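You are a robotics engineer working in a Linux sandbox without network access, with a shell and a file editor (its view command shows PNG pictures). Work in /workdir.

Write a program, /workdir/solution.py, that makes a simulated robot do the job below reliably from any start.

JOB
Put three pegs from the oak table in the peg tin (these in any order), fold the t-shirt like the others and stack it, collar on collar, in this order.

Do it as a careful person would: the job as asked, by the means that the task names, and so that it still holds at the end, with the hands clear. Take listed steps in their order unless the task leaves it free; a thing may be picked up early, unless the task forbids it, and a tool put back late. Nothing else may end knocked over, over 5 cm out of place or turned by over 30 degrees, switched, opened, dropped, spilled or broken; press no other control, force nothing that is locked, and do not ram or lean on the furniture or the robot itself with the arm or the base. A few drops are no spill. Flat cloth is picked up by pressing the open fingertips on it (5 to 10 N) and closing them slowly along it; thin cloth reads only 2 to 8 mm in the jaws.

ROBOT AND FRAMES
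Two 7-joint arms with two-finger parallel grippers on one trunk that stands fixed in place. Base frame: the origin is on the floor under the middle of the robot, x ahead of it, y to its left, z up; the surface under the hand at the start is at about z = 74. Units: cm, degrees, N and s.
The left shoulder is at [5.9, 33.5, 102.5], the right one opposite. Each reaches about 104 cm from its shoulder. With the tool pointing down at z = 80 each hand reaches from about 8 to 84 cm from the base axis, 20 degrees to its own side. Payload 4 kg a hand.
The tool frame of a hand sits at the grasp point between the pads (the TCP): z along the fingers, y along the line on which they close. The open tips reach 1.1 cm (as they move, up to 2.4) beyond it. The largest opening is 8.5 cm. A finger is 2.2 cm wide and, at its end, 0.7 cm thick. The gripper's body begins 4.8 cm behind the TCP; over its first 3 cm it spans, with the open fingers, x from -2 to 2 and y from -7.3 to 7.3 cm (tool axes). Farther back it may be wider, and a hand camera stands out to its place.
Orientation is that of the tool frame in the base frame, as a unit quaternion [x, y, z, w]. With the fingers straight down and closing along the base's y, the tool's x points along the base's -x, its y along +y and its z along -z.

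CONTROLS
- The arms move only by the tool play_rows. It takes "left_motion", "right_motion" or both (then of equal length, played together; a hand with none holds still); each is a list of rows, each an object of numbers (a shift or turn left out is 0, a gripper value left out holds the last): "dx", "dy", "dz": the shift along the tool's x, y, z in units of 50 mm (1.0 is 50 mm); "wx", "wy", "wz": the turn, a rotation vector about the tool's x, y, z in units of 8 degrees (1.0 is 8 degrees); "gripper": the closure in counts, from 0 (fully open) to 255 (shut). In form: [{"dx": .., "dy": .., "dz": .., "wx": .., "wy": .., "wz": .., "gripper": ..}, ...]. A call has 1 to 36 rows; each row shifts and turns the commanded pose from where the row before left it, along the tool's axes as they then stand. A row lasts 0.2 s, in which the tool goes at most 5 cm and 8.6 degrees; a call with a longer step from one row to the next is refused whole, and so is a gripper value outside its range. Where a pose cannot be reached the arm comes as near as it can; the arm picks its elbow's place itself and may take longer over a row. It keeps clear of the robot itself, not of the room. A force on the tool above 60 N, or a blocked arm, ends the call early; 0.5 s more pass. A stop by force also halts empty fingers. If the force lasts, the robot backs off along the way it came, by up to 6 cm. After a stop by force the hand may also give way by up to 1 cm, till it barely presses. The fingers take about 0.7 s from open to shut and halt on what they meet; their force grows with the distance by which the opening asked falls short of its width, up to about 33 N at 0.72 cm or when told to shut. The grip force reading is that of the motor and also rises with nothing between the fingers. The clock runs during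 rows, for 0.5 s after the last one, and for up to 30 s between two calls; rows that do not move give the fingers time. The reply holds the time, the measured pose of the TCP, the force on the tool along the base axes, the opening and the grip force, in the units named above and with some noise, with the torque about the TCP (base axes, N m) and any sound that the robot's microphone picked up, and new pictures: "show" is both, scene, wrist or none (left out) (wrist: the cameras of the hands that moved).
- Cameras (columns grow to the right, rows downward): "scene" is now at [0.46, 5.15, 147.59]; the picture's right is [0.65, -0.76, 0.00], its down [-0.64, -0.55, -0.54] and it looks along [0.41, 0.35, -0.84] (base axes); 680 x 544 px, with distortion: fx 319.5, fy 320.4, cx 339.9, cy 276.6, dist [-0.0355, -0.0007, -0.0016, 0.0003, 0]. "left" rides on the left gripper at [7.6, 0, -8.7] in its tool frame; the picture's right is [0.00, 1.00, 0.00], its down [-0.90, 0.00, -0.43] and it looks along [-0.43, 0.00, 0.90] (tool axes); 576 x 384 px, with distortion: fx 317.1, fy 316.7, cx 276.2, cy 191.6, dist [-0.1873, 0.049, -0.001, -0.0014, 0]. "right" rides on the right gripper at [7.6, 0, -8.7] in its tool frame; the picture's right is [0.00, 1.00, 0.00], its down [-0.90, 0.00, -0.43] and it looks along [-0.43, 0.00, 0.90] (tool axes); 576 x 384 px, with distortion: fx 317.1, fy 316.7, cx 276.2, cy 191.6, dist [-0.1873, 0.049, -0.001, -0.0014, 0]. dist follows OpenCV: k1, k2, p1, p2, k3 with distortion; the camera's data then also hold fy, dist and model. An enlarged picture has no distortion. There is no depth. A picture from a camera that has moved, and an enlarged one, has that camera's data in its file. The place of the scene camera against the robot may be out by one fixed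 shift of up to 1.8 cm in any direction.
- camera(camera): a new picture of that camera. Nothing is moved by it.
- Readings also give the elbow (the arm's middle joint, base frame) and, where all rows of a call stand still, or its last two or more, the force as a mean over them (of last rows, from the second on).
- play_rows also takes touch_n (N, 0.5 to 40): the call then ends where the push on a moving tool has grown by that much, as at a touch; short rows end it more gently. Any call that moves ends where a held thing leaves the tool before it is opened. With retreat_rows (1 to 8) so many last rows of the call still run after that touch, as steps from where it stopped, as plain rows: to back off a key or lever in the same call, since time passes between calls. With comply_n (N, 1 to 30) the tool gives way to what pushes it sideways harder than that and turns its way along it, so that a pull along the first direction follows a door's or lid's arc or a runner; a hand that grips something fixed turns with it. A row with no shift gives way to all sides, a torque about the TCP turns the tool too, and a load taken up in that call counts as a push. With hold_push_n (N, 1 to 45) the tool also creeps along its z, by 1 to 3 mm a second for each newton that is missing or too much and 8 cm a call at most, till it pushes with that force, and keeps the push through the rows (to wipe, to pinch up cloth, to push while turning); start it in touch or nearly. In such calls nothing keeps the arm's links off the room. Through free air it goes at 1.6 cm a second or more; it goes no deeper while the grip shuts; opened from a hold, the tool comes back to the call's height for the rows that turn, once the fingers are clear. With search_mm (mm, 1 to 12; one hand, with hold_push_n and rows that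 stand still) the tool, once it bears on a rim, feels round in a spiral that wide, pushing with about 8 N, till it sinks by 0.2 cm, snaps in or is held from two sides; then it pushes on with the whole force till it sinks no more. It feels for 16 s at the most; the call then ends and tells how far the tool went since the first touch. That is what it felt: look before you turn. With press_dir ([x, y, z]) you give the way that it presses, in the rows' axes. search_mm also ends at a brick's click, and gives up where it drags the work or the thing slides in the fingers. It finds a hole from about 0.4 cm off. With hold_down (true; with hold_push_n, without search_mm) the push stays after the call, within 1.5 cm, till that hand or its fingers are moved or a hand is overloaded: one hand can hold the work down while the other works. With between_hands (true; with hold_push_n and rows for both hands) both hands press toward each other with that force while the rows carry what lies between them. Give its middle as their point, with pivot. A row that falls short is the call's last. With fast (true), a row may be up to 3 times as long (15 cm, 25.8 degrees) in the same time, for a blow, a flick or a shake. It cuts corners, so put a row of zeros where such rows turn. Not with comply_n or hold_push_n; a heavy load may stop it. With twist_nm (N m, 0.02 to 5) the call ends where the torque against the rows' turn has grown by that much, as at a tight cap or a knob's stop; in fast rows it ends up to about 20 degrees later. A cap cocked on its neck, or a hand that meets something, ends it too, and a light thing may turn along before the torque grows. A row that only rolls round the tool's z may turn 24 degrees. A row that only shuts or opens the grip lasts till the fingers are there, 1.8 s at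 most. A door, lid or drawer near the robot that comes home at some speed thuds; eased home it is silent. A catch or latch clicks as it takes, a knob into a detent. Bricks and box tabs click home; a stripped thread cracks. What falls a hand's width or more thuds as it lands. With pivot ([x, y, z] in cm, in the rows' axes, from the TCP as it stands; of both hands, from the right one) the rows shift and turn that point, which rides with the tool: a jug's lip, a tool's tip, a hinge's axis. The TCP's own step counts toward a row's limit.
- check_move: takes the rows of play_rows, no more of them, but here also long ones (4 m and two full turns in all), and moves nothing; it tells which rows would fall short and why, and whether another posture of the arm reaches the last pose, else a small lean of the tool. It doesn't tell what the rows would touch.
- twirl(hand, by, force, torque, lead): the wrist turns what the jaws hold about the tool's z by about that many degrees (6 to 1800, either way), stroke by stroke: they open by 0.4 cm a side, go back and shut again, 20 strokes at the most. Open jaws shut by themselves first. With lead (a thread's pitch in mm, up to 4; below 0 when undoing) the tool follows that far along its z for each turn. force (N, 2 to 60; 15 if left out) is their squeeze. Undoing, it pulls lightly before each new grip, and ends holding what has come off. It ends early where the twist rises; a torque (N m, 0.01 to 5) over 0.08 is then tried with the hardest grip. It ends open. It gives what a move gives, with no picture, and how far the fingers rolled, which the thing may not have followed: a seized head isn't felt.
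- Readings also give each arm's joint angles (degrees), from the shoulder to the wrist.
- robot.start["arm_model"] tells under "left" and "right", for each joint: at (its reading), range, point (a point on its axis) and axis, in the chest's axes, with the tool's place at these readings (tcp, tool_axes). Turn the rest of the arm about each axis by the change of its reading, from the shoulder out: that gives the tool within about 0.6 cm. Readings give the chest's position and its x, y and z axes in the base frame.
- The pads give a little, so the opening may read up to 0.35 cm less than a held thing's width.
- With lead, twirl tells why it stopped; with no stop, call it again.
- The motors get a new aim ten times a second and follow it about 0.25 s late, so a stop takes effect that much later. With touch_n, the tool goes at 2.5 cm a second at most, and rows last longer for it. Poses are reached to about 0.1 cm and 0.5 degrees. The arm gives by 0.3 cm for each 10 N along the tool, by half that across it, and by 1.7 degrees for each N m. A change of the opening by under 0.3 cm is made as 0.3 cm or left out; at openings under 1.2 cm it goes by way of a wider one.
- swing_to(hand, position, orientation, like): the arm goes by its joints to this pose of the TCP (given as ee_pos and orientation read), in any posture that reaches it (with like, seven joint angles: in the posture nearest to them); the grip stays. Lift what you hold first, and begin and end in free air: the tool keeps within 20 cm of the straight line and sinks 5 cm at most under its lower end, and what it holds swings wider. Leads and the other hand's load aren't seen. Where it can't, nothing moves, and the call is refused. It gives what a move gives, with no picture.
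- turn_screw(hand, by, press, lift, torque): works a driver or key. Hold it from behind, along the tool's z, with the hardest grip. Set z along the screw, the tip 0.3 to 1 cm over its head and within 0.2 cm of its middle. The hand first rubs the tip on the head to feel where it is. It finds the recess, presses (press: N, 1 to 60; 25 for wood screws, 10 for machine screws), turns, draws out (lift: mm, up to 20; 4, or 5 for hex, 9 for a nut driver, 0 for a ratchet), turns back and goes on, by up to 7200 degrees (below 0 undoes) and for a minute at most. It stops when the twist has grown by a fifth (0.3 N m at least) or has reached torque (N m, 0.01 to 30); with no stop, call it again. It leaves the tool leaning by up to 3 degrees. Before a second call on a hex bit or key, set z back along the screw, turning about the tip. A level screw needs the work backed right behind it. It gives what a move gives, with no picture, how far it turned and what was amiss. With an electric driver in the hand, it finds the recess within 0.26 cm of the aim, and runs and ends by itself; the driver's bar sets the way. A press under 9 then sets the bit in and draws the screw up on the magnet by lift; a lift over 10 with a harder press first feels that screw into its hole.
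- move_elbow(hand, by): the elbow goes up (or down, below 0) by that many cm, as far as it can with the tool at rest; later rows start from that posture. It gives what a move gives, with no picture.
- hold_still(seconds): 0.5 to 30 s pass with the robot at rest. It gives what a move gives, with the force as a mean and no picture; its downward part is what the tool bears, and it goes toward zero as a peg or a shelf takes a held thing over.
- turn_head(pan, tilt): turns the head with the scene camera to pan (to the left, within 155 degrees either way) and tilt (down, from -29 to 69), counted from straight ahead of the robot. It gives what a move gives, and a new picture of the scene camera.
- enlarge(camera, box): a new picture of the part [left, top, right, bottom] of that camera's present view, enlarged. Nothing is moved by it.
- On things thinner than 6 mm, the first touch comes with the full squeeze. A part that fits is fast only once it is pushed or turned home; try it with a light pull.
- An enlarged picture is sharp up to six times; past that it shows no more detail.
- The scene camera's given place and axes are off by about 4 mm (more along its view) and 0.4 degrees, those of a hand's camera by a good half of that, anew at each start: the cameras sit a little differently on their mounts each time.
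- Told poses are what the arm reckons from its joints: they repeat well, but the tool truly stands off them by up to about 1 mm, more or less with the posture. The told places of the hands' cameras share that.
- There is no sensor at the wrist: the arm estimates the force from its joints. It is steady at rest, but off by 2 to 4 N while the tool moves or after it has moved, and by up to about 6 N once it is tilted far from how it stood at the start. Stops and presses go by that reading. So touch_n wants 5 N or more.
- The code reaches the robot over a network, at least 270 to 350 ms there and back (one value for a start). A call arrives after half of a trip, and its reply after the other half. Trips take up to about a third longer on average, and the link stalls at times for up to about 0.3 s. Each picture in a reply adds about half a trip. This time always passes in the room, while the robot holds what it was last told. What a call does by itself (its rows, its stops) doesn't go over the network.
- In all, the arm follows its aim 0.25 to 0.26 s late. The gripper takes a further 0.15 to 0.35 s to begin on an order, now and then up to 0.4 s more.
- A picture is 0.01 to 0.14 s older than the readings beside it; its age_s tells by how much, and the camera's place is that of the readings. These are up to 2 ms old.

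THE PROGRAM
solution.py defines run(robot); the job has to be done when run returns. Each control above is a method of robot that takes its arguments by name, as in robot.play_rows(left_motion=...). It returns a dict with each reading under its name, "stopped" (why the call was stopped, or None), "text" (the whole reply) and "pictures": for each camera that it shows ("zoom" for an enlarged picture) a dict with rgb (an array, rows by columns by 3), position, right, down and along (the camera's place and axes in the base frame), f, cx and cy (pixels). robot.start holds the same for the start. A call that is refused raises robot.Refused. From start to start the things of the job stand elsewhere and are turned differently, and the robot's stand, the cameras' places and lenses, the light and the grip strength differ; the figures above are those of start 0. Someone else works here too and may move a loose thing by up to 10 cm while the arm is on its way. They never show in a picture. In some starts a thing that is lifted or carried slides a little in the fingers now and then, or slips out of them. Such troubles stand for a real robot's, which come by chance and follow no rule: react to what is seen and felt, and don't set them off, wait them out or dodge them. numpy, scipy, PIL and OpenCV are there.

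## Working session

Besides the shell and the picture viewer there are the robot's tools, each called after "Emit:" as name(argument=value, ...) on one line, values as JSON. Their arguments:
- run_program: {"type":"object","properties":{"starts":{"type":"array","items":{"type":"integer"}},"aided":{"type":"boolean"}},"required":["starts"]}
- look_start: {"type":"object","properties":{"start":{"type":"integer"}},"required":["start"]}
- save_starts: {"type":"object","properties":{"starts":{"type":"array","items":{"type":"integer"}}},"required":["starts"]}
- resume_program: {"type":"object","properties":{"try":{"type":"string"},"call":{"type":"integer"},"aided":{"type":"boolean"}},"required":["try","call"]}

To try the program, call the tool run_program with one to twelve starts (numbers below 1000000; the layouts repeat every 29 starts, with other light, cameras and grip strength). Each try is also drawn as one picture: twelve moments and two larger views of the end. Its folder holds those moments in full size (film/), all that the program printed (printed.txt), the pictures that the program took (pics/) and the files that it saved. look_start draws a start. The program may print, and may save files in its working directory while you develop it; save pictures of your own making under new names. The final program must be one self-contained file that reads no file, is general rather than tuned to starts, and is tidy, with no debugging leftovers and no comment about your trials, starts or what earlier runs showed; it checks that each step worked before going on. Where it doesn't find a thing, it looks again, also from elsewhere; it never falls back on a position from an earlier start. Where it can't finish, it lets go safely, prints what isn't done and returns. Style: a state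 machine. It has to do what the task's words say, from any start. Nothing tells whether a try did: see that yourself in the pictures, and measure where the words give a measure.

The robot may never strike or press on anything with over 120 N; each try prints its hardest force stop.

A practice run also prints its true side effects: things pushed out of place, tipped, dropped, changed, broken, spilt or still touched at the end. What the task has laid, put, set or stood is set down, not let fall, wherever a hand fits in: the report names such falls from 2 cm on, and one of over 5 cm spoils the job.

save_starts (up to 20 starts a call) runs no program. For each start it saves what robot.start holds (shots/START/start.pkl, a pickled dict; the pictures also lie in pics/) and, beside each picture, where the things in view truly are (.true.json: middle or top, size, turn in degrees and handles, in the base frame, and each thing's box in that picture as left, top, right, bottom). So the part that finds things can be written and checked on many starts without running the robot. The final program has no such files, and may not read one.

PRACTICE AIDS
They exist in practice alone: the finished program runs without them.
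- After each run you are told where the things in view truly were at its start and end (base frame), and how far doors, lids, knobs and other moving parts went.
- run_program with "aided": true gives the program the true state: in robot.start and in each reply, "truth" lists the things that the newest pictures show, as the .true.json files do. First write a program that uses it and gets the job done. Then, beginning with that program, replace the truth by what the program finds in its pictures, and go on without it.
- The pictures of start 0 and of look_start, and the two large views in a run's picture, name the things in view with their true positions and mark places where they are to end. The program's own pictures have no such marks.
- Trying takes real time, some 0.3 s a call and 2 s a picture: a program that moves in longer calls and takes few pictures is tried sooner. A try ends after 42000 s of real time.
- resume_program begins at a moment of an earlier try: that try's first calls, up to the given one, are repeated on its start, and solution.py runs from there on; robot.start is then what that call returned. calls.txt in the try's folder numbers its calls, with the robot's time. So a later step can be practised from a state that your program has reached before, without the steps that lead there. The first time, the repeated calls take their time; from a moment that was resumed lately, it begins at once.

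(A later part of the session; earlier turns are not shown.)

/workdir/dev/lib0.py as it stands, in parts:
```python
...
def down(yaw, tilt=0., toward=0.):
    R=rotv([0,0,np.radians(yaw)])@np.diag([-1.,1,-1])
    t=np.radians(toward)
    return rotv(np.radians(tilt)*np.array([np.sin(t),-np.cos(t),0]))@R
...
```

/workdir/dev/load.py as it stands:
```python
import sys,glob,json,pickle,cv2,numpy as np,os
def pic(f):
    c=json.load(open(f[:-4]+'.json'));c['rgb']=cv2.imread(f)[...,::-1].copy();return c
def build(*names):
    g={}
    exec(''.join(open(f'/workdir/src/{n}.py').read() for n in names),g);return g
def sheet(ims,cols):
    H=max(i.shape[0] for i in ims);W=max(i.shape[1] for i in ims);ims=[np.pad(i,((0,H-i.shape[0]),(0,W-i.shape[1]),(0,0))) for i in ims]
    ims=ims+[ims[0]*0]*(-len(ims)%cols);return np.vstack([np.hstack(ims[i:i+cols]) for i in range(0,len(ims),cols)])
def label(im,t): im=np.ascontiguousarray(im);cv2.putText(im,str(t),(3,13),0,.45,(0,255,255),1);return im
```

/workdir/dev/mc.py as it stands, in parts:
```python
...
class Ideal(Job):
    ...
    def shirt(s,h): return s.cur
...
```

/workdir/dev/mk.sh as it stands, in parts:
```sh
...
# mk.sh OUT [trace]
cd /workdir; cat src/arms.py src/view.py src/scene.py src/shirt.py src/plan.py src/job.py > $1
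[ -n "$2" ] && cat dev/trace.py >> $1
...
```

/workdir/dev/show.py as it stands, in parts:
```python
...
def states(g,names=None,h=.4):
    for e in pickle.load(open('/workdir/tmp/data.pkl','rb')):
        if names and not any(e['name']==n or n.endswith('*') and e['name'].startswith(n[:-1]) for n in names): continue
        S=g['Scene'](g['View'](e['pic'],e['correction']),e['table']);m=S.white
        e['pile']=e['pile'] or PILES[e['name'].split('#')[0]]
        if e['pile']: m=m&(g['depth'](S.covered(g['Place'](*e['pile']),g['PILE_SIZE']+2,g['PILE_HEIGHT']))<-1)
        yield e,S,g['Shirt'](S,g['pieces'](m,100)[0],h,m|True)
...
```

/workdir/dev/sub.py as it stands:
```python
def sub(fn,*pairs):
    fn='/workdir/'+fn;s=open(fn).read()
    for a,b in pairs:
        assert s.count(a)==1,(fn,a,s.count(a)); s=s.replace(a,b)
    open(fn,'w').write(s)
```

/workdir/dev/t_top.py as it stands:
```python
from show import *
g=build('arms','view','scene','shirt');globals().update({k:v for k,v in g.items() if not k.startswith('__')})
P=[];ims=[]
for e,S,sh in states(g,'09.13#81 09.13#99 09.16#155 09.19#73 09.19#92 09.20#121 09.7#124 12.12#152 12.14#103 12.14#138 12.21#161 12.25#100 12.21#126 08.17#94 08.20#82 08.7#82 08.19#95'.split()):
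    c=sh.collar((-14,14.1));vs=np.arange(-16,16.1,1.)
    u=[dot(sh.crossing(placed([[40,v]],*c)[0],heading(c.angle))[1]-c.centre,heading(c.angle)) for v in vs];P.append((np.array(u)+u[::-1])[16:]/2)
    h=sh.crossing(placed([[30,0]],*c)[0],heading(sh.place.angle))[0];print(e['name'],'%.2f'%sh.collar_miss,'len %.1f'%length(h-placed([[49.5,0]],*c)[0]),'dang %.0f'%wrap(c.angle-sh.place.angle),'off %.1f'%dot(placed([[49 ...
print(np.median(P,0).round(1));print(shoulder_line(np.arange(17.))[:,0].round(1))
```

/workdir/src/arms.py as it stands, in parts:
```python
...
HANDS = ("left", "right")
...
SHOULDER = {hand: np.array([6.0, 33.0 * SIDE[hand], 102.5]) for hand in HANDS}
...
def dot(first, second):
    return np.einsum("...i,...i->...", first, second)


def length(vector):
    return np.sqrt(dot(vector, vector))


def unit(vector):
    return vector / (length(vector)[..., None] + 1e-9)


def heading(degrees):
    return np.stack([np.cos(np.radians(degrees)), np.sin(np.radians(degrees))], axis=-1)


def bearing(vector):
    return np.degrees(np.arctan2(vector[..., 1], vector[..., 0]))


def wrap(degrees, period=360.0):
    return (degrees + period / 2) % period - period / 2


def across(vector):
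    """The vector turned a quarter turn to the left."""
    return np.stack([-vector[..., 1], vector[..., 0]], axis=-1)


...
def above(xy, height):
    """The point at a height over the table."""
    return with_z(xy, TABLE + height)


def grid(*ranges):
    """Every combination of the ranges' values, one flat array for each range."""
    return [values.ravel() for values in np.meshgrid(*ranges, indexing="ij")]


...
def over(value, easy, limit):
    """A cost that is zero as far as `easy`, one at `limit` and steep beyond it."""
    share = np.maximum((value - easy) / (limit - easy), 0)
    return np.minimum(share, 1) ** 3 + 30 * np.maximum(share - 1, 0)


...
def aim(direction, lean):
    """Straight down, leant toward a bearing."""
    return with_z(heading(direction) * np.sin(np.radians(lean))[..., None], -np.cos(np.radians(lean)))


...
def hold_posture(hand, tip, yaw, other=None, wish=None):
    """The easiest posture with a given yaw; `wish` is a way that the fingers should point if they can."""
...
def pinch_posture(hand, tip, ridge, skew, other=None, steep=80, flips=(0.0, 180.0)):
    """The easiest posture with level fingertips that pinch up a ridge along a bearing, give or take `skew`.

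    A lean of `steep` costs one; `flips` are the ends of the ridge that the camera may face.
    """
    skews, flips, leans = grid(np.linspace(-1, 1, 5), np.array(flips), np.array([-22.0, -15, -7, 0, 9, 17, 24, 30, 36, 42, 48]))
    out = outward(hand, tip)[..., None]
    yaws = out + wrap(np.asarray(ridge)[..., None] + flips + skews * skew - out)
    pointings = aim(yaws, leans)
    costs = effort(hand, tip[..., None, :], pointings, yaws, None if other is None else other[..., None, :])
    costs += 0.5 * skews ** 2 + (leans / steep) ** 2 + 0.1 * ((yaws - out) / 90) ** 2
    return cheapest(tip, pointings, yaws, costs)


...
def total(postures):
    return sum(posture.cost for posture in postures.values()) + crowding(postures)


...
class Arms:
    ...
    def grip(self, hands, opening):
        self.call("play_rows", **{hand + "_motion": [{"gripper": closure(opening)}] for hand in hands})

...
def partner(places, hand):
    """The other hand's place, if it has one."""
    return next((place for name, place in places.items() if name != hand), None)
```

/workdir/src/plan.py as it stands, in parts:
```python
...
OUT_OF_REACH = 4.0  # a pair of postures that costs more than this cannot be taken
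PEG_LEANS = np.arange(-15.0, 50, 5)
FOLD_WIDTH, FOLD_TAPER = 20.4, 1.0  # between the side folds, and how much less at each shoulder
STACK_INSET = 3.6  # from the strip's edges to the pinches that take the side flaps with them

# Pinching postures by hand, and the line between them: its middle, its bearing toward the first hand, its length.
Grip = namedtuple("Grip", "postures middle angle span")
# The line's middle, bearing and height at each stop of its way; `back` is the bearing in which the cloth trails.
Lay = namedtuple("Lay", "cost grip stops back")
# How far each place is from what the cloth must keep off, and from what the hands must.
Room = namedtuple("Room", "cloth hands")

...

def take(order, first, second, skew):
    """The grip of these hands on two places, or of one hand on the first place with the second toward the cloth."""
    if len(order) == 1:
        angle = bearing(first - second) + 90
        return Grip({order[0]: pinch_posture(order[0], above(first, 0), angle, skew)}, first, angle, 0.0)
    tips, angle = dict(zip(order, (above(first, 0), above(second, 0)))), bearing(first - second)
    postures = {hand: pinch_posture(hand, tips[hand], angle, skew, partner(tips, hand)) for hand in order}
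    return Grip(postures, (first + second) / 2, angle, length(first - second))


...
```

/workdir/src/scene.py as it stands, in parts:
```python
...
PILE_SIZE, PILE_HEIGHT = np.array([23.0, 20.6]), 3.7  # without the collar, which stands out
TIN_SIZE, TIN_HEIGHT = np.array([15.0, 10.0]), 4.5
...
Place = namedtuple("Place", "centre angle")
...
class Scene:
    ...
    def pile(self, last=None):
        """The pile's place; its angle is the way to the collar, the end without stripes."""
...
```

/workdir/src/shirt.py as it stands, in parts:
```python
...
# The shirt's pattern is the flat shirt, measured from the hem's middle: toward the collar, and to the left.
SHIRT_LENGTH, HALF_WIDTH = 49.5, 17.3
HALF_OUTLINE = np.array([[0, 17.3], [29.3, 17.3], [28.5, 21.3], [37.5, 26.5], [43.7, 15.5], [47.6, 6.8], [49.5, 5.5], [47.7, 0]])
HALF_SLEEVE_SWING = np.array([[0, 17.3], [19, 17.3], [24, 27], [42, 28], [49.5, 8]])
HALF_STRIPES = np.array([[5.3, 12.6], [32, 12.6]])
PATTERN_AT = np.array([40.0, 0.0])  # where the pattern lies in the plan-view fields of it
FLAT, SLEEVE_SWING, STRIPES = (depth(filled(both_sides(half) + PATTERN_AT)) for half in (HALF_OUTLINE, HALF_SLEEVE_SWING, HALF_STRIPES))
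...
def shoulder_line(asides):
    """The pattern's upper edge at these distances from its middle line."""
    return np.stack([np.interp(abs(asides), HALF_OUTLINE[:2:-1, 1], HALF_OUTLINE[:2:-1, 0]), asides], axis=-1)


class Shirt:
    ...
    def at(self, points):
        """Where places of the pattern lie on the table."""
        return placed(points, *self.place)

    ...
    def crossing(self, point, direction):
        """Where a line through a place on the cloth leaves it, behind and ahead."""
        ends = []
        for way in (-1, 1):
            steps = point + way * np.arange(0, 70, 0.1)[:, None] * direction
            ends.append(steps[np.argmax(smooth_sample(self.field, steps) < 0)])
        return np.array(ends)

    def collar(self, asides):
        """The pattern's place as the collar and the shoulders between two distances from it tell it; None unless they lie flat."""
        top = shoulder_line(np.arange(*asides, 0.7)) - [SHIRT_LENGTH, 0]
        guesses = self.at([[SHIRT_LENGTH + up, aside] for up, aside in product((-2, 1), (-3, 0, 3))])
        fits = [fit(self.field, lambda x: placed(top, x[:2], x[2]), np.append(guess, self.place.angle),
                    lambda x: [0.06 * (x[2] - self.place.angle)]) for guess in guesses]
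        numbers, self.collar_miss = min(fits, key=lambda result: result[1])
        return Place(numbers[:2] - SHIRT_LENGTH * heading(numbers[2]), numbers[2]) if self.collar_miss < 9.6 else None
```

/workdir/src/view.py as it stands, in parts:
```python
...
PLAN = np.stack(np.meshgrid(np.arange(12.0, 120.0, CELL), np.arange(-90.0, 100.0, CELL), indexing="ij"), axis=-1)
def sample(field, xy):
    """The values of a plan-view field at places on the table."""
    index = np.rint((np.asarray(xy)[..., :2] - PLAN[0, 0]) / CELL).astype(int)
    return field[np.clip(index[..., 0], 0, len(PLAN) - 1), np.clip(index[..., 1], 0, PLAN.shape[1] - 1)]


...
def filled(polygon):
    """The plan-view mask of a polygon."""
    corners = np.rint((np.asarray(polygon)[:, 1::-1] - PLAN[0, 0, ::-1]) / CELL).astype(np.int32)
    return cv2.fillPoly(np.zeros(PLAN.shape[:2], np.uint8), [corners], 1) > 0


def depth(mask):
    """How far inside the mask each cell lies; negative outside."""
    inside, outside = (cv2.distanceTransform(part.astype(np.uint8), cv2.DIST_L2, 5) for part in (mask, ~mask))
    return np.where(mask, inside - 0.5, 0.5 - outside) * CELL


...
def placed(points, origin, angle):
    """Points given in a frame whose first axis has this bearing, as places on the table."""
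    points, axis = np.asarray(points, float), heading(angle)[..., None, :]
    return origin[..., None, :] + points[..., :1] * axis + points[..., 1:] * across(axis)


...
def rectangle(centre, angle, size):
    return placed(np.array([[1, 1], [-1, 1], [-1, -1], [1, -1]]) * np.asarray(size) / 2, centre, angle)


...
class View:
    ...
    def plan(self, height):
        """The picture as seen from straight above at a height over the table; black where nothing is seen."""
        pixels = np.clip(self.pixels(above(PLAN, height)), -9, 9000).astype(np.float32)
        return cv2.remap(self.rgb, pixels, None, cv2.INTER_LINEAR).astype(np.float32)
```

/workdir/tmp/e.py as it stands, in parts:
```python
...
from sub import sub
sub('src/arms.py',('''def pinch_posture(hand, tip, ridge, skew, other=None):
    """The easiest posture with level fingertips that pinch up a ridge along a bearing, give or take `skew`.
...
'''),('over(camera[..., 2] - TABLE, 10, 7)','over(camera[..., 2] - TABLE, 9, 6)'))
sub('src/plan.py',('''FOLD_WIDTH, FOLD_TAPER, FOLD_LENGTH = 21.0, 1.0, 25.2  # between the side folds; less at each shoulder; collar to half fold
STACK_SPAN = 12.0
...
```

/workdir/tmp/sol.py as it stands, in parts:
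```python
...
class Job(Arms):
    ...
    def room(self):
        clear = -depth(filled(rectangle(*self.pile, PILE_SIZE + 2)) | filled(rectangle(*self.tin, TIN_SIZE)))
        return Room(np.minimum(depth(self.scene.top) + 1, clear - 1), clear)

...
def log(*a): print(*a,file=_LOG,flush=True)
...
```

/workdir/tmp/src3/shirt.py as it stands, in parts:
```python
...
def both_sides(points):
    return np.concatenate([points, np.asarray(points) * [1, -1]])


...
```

```bash
cd /workdir; export OMP_NUM_THREADS=1 OPENBLAS_NUM_THREADS=1
sed -i "s/PILES\[e\['name'\].split('#')\[0\]\]/PILES.get(e['name'].split('#')[0])/" dev/show.py; python3 dev/t_top.py
```

```text
08.17#94 0.25 len 48.7 dang 1 off 0.4
08.19#95 0.29 len 47.6 dang -0 off -0.4
08.20#82 0.53 len 49.0 dang 2 off 0.7
08.7#82 0.19 len 46.2 dang 1 off 0.2
09.13#81 0.61 len 32.2 dang -1 off -0.1
09.13#99 0.51 len 48.6 dang -0 off 0.7
09.16#155 0.61 len 48.3 dang 3 off 0.9
09.19#73 0.40 len 31.3 dang 1 off 1.0
09.19#92 0.58 len 48.8 dang -6 off -1.5
09.20#121 0.66 len 49.7 dang -6 off -3.0
09.7#124 0.51 len 48.9 dang -1 off 0.6
12.12#152 0.36 len 46.0 dang 10 off 1.2
12.14#103 0.31 len 48.6 dang -2 off -1.0
12.14#138 0.53 len 45.9 dang 4 off 1.5
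12.21#126 0.32 len 46.3 dang -8 off -1.7
12.21#161 0.40 len 31.8 dang 2 off 0.9
12.25#100 0.34 len 46.1 dang -0 off -0.9
[47.5 47.6 47.7 47.9 48.2 48.8 48.4 47.8 47.4 47.  46.6 46.2 45.8 45.3
 44.7 44.2 43.8]
[47.7 48.  48.4 48.7 49.  49.3 48.8 47.5 47.1 46.6 46.2 45.7 45.3 44.8
 44.4 43.9 43.4]
```

```bash
cd /workdir; awk '/^== lay_by_pair/{n++} n==2' runs/012_start25/log.txt | head -64 | grep -v TRUE | cut -c1-120 | sed 's/ [lr]:\[.*//' ; grep "^#" runs/012_start25/log.txt | sed -n '3p;12p;30p;50p' | cut -c1-70
```

```text
== lay_by_pair ('cost', 0.5, 'end', [[68.0, 8.0], 88.0, 1.0], 'back', 178.0)
== pinch ('l/r', [54.5, 16.5], 45.9, 47.8, 0.0)
#77 play_rows16 ['fast'] t=225.2 real=2697
#78 play_rows3 [] t=227.5 real=2769
#79 play_rows3 [] t=228.9 real=2857
#80 play_rows1 [] t=230.0 real=2932
#81 play_rows1 [] t=231.0 real=3003
#82 play_rows4 [] t=238.7 real=3478
== lay ('cost', 0.6, 'end', [[64.5, 8.0], 60.9, 1.0], 'back', 150.9)
#83 play_rows10 ['fast'] t=242.2 real=3656
#84 play_rows5 ['touch_n'] t=245.0 real=3768
#85 play_rows21 [] t=250.1 real=3959
   tin [[37.2, -32.5], 107.8] pile [[64.2, -37.4], -16.5]
== unfold
#86 play_rows3 ['fast'] t=252.6 real=3982
#87 play_rows13 ['fast'] t=256.8 real=3995
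#88 enlarge
   hem -> [[42.4, 26.5], 322.5, 17.1, 2.4] [[0.1, 0.5, -0.6], None]
   face_up -> True [[0.1, 0.5, -0.6], None]
   collar -> None [[0.1, 0.5, -0.6], [1.0, 34.5]]
== lay_by_hem
   face_up -> True [[0.1, 0.5, -0.6], [1.0, 34.5]]
== pinch ('l/r', [44.2, 25.5], 52.5, 29.6, 0.0)
#89 play_rows18 ['fast'] t=264.2 real=4020
#90 play_rows3 [] t=265.6 real=4031
#91 play_rows2 [] t=267.6 real=4073
#92 play_rows1 [] t=268.6 real=4098
#93 play_rows4 [] t=272.1 real=4193
== lay ('cost', 2.2, 'end', [[29.5, 8.0], 67.5, 1.0], 'back', -22.5)
#94 play_rows12 ['fast'] t=276.1 real=4295
#95 play_rows2 ['touch_n'] t=277.9 real=4333
#96 play_rows23 [] t=284.1 real=4453
   tin [[37.3, -32.4], 107.5] pile [[64.2, -37.4], -16.5]
== unfold
#97 play_rows2 ['fast'] t=285.4 real=4457
#98 play_rows15 ['fast'] t=290.1 real=4466
#99 swing_to  t=293.1 real=4472
#100 enlarge
   hem -> [[28.5, 8.0], 338.8, 17.1, 0.3] [[0.2, 0.7, -0.9], None]
   face_up -> True [[0.2, 0.7, -0.9], None]
   collar -> [[71.6, -9.1], 339.2] [[0.2, 0.7, -0.9], [0.3, 46.4]]
== pinch ('r/l', [52.0, 9.0], -23.2, 40.3, 0.3)
#101 play_rows17 ['fast'] t=299.4 real=4488
#102 play_rows5 [] t=301.9 real=4505
#103 play_rows2 [] t=303.2 real=4522
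#104 play_rows1 [] t=304.2 real=4536
#105 play_rows1 [] t=305.3 real=4549
#106 play_rows4 [] t=313.5 real=4679
== lay ('cost', 2.7, 'end', [[52.8, 10.9], -23.2, 1.0], 'back', -113.2)
#107 play_rows20 [] t=318.5 real=4780
   tin [[37.3, -32.4], 107.7] pile [[64.2, -37.4], -15.3]
== fold_second_side
#108 play_rows3 ['fast'] t=320.6 real=4786
#109 play_rows17 ['fast'] t=325.7 real=4797
#110 enlarge
== pinch ('r/l', [45.8, -4.9], -21.1, 40.9, 0.1)
#111 play_rows16 ['fast'] t=331.6 real=4812
#112 play_rows3 [] t=333.8 real=4828
#113 play_rows2 [] t=335.0 real=4847
#114 play_rows1 [] t=336.1 real=4864
#115 play_rows1 [] t=337.1 real=4889
#3 turn_head  t=17.8 real=54 l:[20.2, 76.7, 104.0] ln16 j3=2 F[0.2, 0.
#12 play_rows12 ['fast'] t=39.2 real=148 r:[47.5, -9.6, 89.3] ln16 j3=
#30 play_rows1 [] t=81.7 real=325 l:[42.0, 31.3, 74.5] ln15 j3=-35 F[0
#50 play_rows1 [] t=134.4 real=539 r:[36.8, -33.4, 75.5] ln10 j3=-1 F[
```

```bash
cd /workdir; grep -B3 "PINCH" runs/012_start25/log.txt | grep -v "^--" | cut -c1-200 | sed 's/ l:\[[^]]*\]//; s/ r:\[[^]]*\]//; s/j3=[-0-9]* //g'; python3 - <<'E'
import re,glob
out=[]
for f in sorted(glob.glob('/workdir/runs/012_*/log.txt')):
    L=[l for l in open(f).read().split('\n') if l.startswith('#') or l.startswith('== lay (')]
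    for i,l in enumerate(L):
        if l.startswith('== lay (') and 'play_rows4' in L[i-1]:
            g=lambda l:[float(x) for x in re.search(r't=([\d.]+) real=(\d+)',l).groups()]
            a,b=g(L[i-2]),g(L[i-1]);out.append((round(b[0]-a[0],1),int(b[1]-a[1])))
print(sorted(out))
E
tail -3 runs/012_start25/calls.txt | cut -c1-400
```

```text
#123 play_rows5 [] t=362.2 real=5290 ln7 F[0.4, 2.5, 5.7] o8.11 ln7 F[-0.8, -2.4, 5.2] o8.08 
#124 play_rows1 [] t=364.3 real=5359 ln7 F[-0.2, 1.8, 11.5] o8.0 ln7 F[-1.0, -2.7, 8.1] o8.11 
#125 play_rows8 [] t=368.8 real=5461 ln7 F[1.4, -0.8, 12.8] o0.76 ln7 F[-0.4, -2.2, 7.3] o0.68 
   PINCH (8, 10, 8, 0) [0.76, 0.68]
#128 play_rows3 [] t=377.8 real=5570 ln7 F[1.6, -0.2, 4.2] o4.0 ln7 F[-0.5, 0.0, 2.2] o4.0 
#129 play_rows1 [] t=378.8 real=5590 ln7 F[2.2, 0.1, 5.5] o4.0 ln7 F[-1.0, -0.8, 5.6] o4.0 
#130 play_rows4 [] t=386.5 real=5787 ln7 F[-0.7, -0.6, 8.8] o0.6 ln7 F[-1.1, -0.3, 7.9] o0.4 
   PINCH (4, 7, 4, 0) [0.6, 0.4]
#135 play_rows1 [] t=396.0 real=5936 ln7 F[0.2, 0.5, 4.4] o6.04 ln7 F[-2.3, -1.5, 4.4] o6.0 
#136 play_rows1 [] t=397.0 real=5955 ln7 F[-0.1, 0.9, 7.1] o6.04 ln7 F[-2.3, -1.5, 4.4] o6.0 
#137 play_rows6 [] t=400.4 real=6036 ln7 F[-0.9, -0.5, 9.8] o0.76 ln7 F[-1.0, -0.5, 6.6] o0.65 
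   PINCH (6, 7, 6, 0) [0.76, 0.65]
#145 play_rows1 [] t=422.9 real=6200 ln7 F[-0.8, 0.7, 8.7] o8.08 ln7 F[-2.0, -1.9, 6.4] o8.08 
#146 play_rows1 [] t=424.0 real=6221 ln7 F[-0.8, 0.7, 8.7] o8.11 ln7 F[-2.8, -2.1, 8.8] o8.08 
#147 play_rows8 [] t=428.3 real=6361 ln7 F[0.5, -0.4, 10.0] o0.79 ln7 F[-0.6, 0.2, 9.2] o0.72 
   PINCH (8, 10, 8, 0) [0.79, 0.72]
[(3.1, 252), (3.2, 132), (3.2, 155), (3.2, 264), (3.3, 73), (3.3, 111), (3.3, 210), (3.5, 80), (3.5, 95), (3.5, 248), (3.5, 278), (3.7, 223), (3.8, 61), (3.8, 154), (3.8, 283), (3.9, 63), (4.0, 155), (4.1, 82), (4.1, 90), (4.1, 101), (4.2, 104), (4.4, 163), (4.6, 84), (7.3, 120), (7.4, 207), (7.4, 220), (7.5, 148), (7.5, 397), (7.6, 291), (7.6, 467), (7.6, 559), (7.7, 475), (7.8, 380), (7.9, 346), (8.0, 140), (8.1, 169), (8.1, 232), (8.1, 271), (8.2, 130), (8.5, 311), (8.6, 185), (12.2, 346)]
158 452.0 s camera
159 454.0 s play_rows
160 457.4 s play_rows
```

```bash
cd /workdir; export OMP_NUM_THREADS=1 OPENBLAS_NUM_THREADS=1
python3 - <<'E'
import sys;sys.path.insert(0,'dev')
from sub import sub
sub('src/shirt.py',
("SHIRT_LENGTH, HALF_WIDTH = 49.5, 17.3\nHALF_OUTLINE = np.array([[0, 17.3], [29.3, 17.3], [28.5, 21.3], [37.5, 26.5], [43.7, 15.5], [47.6, 6.8], [49.5, 5.5], [47.7, 0]])",
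 "SHIRT_LENGTH, HALF_WIDTH = 48.5, 17.3\nHALF_OUTLINE = np.array([[0, 17.3], [29.3, 17.3], [28.5, 21.3], [37.5, 26.5], [43.3, 15.5], [47.1, 7], [48.5, 5.4], [47.3, 3], [46.9, 0]])"),
("[42, 28], [49.5, 8]])","[42, 28], [48.5, 8]])"),
("""    def collar(self, asides):
        \"\"\"The pattern's place as the collar and the shoulders between two distances from it tell it; None unless they lie flat.\"\"\"
        top = shoulder_line(np.arange(*asides, 0.7)) - [SHIRT_LENGTH, 0]
        guesses = self.at([[SHIRT_LENGTH + up, aside] for up, aside in product((-2, 1), (-3, 0, 3))])
""","""    def collar(self, side):
        \"\"\"The pattern's place as the collar and the shoulder of one side (1 is the left) tell it; None unless they lie flat.\"\"\"
        top = shoulder_line(side * np.arange(-8, 13, 0.7)) - [SHIRT_LENGTH, 0]
        guesses = self.at([[SHIRT_LENGTH + up, aside] for up, aside in product((-2, 1), (-3, 0, 3))])
"""),
("""        return Place(numbers[:2] - SHIRT_LENGTH * heading(numbers[2]), numbers[2]) if self.collar_miss < 9.6 else None
""","""        if self.collar_miss > 0.65 or length(numbers[:2] - guesses.mean(axis=0)) > 5.5 or abs(numbers[2] - self.place.angle) > 18:
            return None
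        return Place(numbers[:2] - SHIRT_LENGTH * heading(numbers[2]), numbers[2])

    def fold_line(self, side):
        \"\"\"The shoulder's end and the hem's end of a side's fold, if the cloth lies flat at both and beyond them; else None.\"\"\"
        collar, along = self.collar(side), heading(self.place.angle)
        hem = np.array([self.crossing(point, along)[0] for point in self.at([[12, side * aside] for aside in (FOLD_WIDTH / 2, 6, 13)])])
        if collar is None or np.ptp(dot(hem, along)) > 2.5:
            return None
        line = np.linspace(placed(shoulder_line(np.array([side * (FOLD_WIDTH / 2 - FOLD_TAPER)])), *collar)[0], hem[0], 9)
        return (line[0], line[-1]) if 42 < length(line[0] - line[-1]) < 49.5 and sample(self.field, line[2:-1]).min() > 3 else None
"""),
("PATTERN_AT = np","FOLD_WIDTH, FOLD_TAPER = 21.0, 0.8  # between the side folds, and how much less at each shoulder\nPATTERN_AT = np"))
sub('src/arms.py',
("""    \"\"\"The easiest posture with level fingertips that pinch up a ridge along a bearing, give or take `skew`.
""","""    \"\"\"The easiest posture with level fingertips that pinch up a ridge along a bearing, give or take `skew`, or twice that if need be.
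"""),
("skews, flips, leans = grid(np.linspace(-1, 1, 5), np.array(flips),","skews, flips, leans = grid(np.array([-2, -1.4, -0.9, -0.45, 0, 0.45, 0.9, 1.4, 2]), np.array(flips),"),
("costs += 0.5 * skews ** 2 +","costs += 0.4 * skews ** 2 +"))
s=open('src/plan.py').read()
head=s[:s.index('def take(order')]
head=head.replace("FOLD_WIDTH, FOLD_TAPER = 20.4, 1.0  # between the side folds, and how much less at each shoulder\nSTACK_INSET = 3.6  # from the strip's edges to the pinches that take the side flaps with them\n",
"""STACK_INSET = 3.6  # from the strip's edges to the pinches that take the side flaps with them
PINCH_OPENING, WIDE_OPENING, RELEASE_OPENING = 4.0, 7.0, 3.0  # a pinch draws half its opening of cloth up between the fingers
PATTERN = np.concatenate([PLAN[::18, ::18][FLAT[::18, ::18] > 0] - PATTERN_AT, both_sides(HALF_OUTLINE)])
""").replace("# How far each place is from what the cloth must keep off, and from what the hands must.\nRoom = namedtuple(\"Room\", \"cloth hands\")",
"# What each place on the table costs: for cloth that must lie flat, for other cloth, and for a hand.\nRoom = namedtuple(\"Room\", \"flat loose hands\")")
body='''def make_room(top, pile, tin):
    edge, to_pile, to_tin = depth(top), *(-depth(filled(rectangle(*place, size))) for place, size in ((pile, PILE_SIZE + 2), (tin, TIN_SIZE)))
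    return Room(over(-edge, -5, -1.5) + over(-to_tin, -6, -2) + over(-to_pile, -3, 0),
                over(-edge, -3, 4) + over(-to_tin, -5, -1) + over(-to_pile, -2, 8),
                over(-edge, -4, -2) + over(-np.minimum(to_pile, to_tin), -7, -4))


def take(order, first, second, skew):
    """The grip of these hands on two places, or of one hand on the first place with the second toward the cloth."""
    if len(order) == 1:
        angle = bearing(first - second) + 90
        return Grip({order[0]: pinch_posture(order[0], above(first, 0), angle, skew)}, first, angle, 0.0)
    tips, angle = dict(zip(order, (above(first, 0), above(second, 0)))), bearing(first - second)
    postures = {hand: pinch_posture(hand, tips[hand], angle, skew, partner(tips, hand)) for hand in order}
    return Grip(postures, (first + second) / 2, angle, length(first - second))


def grips(first, second, skew, orders=(HANDS, HANDS[::-1])):
    """The grips on two places that are in reach."""
    options = [take(order, first, second, skew) for order in orders]
    return [grip for grip in options if total(grip.postures) < OUT_OF_REACH]


def grip_cost(room, places, skew):
    """The cost of pinching pairs of places."""
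    first, second = np.moveaxis(places, -2, 0)
    reach = np.minimum(*(total(take(order, first, second, skew).postures) for order in (HANDS, HANDS[::-1])))
    return np.minimum(reach + sample(room.hands, places).sum(axis=-1), 30)


def station(grip, middle, angle, height, wish=None):
    """The hands' postures with their line at a place, bearing and height."""
    tips = {hand: above(middle + way * grip.span / 2 * heading(angle), height) for hand, way in zip(grip.postures, (1, -1))}
    return {hand: hold_posture(hand, tip, grip.postures[hand].yaw + angle - grip.angle, partner(tips, hand), wish)
            for hand, tip in tips.items()}


def trailing(back):
    """Fingers that point back at the cloth they draw, so that the pinched edge falls forward when let go."""
    return aim(back, 26)


def best_lay(grip, stops, back, cost):
    """The easiest of several ways, given side by side in the arrays."""
    stops = [(middle + np.zeros((len(cost), 2)), angle + np.zeros(len(cost)), height) for middle, angle, height in stops]
    back = back + np.zeros(len(cost))
    for stop in stops[:-2]:
        cost = cost + 0.6 * total(station(grip, *stop))
    cost = cost + total(grip.postures) + total(station(grip, *stops[-1], trailing(back)))
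    best = cost.argmin()
    return Lay(cost[best], grip, [(middle[best], angle[best], height) for middle, angle, height in stops], back[best])


def cheapest_plan(plans):
    return min(plans, key=lambda plan: plan.cost, default=None)


def hung(points, first, second):
    """Places of the pattern as they hang from two of its places: down from their line, and along it toward the first."""
    offsets, along = np.asarray(points) - (first + second) / 2, unit(first - second)
    return np.stack([abs(dot(offsets, across(along))), dot(offsets, along)], axis=-1)


def laid(middle, angle, back, points):
    """Where hanging places come to lie, once they are drawn out behind the hands' line."""
    points = np.asarray(points)
    return middle[..., None, :] + points[:, :1] * heading(back)[..., None, :] + points[:, 1:] * heading(angle)[..., None, :]


def spread(grip, room, cloth, sides, ahead, flat=()):
    """Plan to hang the cloth from a grip and to draw it out on the table.

    `cloth` are its hanging places and `flat` those that must come to lie flat; `sides` are the sides of the hands' line
    on which it may trail; ahead(lying) is the cost of going on, where lying(places) tells where hanging places end.
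    """
    drop, ends = cloth[:, 0].max() - PINCH_OPENING / 2, [grip.span / 2, -grip.span / 2]
    shoulders = np.array([SHOULDER[hand][:2] for hand in (list(grip.postures) * 2)[:2]] * 2)

    def fitting(middle, angle, back):
        lying = partial(laid, middle, angle, back)
        places = ((room.loose, cloth), (room.flat, flat), (room.hands, list(product((-2, 4), ends))))
        return sum(sample(field, lying(points)).max(axis=-1) for field, points in places if len(points)) + 0.2 * ((angle - grip.angle) / 90) ** 2

    def best_of(middle, angle, back):
        start = middle + (drop + 4) * heading(back)
        stops = [(grip.middle, grip.angle, 9), (0.55 * grip.middle + 0.45 * start, 0.6 * grip.angle + 0.4 * angle, 0.75 * drop),
                 (start, angle, drop + 3), ((start + middle) / 2, angle, drop / 2 + 1.5), (middle + 4 * heading(back), angle, 3.5),
                 (middle, angle, 1.0)]
        return best_lay(grip, stops, back, fitting(middle, angle, back) + ahead(partial(laid, middle, angle, back)))

    places = PLAN[::16, ::16][room.hands[::16, ::16] < 1]
    index, turn, side = grid(np.arange(len(places)), np.arange(-120.0, 121, 15), sides)
    ways = places[index], grip.angle + turn, grip.angle + turn + 90 * side
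    reach = length(laid(*ways, list(product((0, drop + 4), ends))) - shoulders)
    rough = fitting(*ways) + (over(reach, 70, 98) + over(reach, 40, 20)).mean(axis=-1)
    chosen = np.argsort(rough)[:max((rough < rough.min() + 2.5).sum(), 200)]
    coarse = best_of(*(values[chosen[::len(chosen) // 350 + 1]] for values in ways))
    x, y, turn = grid(*[np.linspace(-1, 1, 5)] * 3)
    return best_of(coarse.stops[-1][0] + 3 * np.stack([x, y], axis=-1), coarse.stops[-1][1] + 10 * turn, coarse.back + 10 * turn)


def tuck(grip, inward):
    """Plan to lift a fold line till the side beyond it hangs, and to lay the line down again over that side."""
    stops = [(grip.middle + shift * heading(inward), grip.angle, height) for shift, height in ((5, 8), (14.5, 16), (8, 9), (2, 3), (-0.5, 1))]
    return best_lay(grip, stops, inward, np.zeros(1))


def stack_grip(middle, collar, pile, width=FOLD_WIDTH, flips=((0.0, 180.0),) * 2):
    """A grip on a strip's half line, as upright as can be; `collar` is the bearing of its collar end."""
    order, span = HANDS if dot(heading(pile.angle), pile.centre) > 0 else HANDS[::-1], width - 2 * STACK_INSET
    tips = {hand: above(middle + way * span / 2 * heading(collar + 90), 0) for hand, way in zip(order, (1, -1))}
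    postures = {hand: pinch_posture(hand, tips[hand], collar + 90, 8, partner(tips, hand), 22, flip) for hand, flip in zip(order, flips)}
    return Grip(postures, middle, collar + 90, span)


def stack(grip, pile):
    """Plan to hang the strip by its half line and to draw it over the pile from the collar's end."""
    angle, back = grip.angle + wrap(pile.angle + 90 - grip.angle), heading(pile.angle)
    end, short = pile.centre - (SHIRT_LENGTH / 4 - WIDE_OPENING / 2) * back, np.arange(0.0, 6)
    run, hang = (24.5 - short)[:, None], PILE_HEIGHT + SHIRT_LENGTH / 2
    stops = [(grip.middle, grip.angle, 14), (grip.middle, grip.angle, hang),
             ((grip.middle + end + run * back) / 2, (grip.angle + angle) / 2, hang), (end + run * back, angle, hang - 0.5),
             (end + np.minimum(run, 23) * back, angle, hang - 3), (end + 13 * back, angle, PILE_HEIGHT + 12),
             (end + 2.5 * back, angle, PILE_HEIGHT + 3.5), (end, angle, PILE_HEIGHT + 1.8)]
    return best_lay(grip, stops, pile.angle, 0.4 * short)


# ---- the ways to hang the shirt, and what each leaves to do

def fan(outline_half):
    """Hanging places all over a shape, given by its half width at some distances down."""
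    downs, shares = grid(np.linspace(0, outline_half[-1][0], 11), np.linspace(-1, 1, 9))
    return np.stack([downs, shares * np.interp(downs, *np.transpose(outline_half))], axis=-1)


def plan_cone(grip, room):
    """From one end the shirt hangs as a cone, whose other end is a corner."""
    def ahead(lying):
        return np.mean([grip_cost(room, lying([[0, 0], [48, aside]]), 45) for aside in (-7, 7)], axis=0)

    return spread(grip, room, fan([[0, 4], [18, 11], [38, 16], [52, 13]]), (1, -1), ahead)


def plan_pair(grip, room):
    """Between two ends the shirt hangs as a triangle, or by its sleeves."""
    def ahead(lying):
        return np.mean([grip_cost(room, lying([[0, way * 24], [32, way * 7]]), 45) for way in (1, -1)], axis=0)

    return spread(grip, room, fan([[0, 27], [14, 24], [28, 20], [38, 12]]), (1, -1), ahead)


def fold_pinches(side):
    """The places of the pattern that are pinched for a side's fold: at the shoulder and at the hem."""
    return np.array([[43.5, side * (FOLD_WIDTH / 2 - FOLD_TAPER)], [2.0, side * FOLD_WIDTH / 2]])


def collar_bearing(lying, ends):
    hem, collar = np.moveaxis(lying(hung([[0, 0], [SHIRT_LENGTH, 0]], *ends)), -2, 0)
    return bearing(collar - hem)


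def plan_edge(grip, room, pile, ends, trail):
    """Between two neighbouring corners, `ends` in the pattern, the shirt hangs flat. The side that hung lowest is best folded first."""
    def ahead(lying):
        folds = [grip_cost(room, lying(hung(fold_pinches(side), *ends)), 25) + 1.5 * (side * ends[:, 1] > 0).all() for side in (1, -1)]
        return np.minimum(*folds) + over(abs(wrap(collar_bearing(lying, ends) - pile.angle)), 30, 150)

    return spread(grip, room, hung(PATTERN, *ends), (trail,), ahead)


def plan_first_side(grip, room, pile, side):
    """Hung by a fold line and drawn out again, the shirt comes to lie on the side beyond that line."""
    ends = fold_pinches(side)

    def ahead(lying):
        collar, half = collar_bearing(lying, ends), lying(hung([[SHIRT_LENGTH / 2, 0]], *ends))[..., 0, :]
        strip = total(stack_grip(half, collar, pile).postures) + over(abs(wrap(collar - pile.angle)), 20, 110)
        return grip_cost(room, lying(hung(fold_pinches(-side), *ends)), 25) + np.minimum(strip, 30)

    strip = np.stack(grid(np.linspace(0, SHIRT_LENGTH - 2, 10), np.linspace(-0.5, 0.5, 5) * FOLD_WIDTH), axis=-1)
    return spread(grip, room, hung(PATTERN, *ends), (-side,), ahead, hung(strip, *ends))
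'''
open('src/plan.py','w').write(head+body)
E
grep -n "^== pinch" -A8 runs/012_start14/log.txt | grep "play_rows4" | sed 's/.* t=//; s/ l:\[[^]]*\]//; s/ r:\[[^]]*\]//; s/j3=[-0-9]* //g; s/F\[[^]]*\]//g'
```

```text
209.6 real=1244 ln0  o0.32 
236.7 real=1584 ln0  o4.05 ln0  o4.07 
247.1 real=1987 ln0  o0.76 ln0  o0.48 
285.5 real=3181 ln9  o0.41 ln0  o0.28 
324.4 real=4074 ln9  o0.32 ln30  o0.28 
353.6 real=4394 ln9  o4.05 ln7  o3.96 
360.2 real=4526 ln9  o0.41 ln7  o0.36 
399.1 real=5052 ln9  o0.32 ln0  o0.36 
436.6 real=5527 ln24  o0.36 ln0  o0.32 
456.6 real=5648 ln0  o4.05 ln0  o4.05 
463.5 real=5761 ln0  o0.36 ln0  o0.36 
488.7 real=5986 ln15  o0.52 ln1  o0.64 
521.6 real=6330 ln9  o0.36 
```

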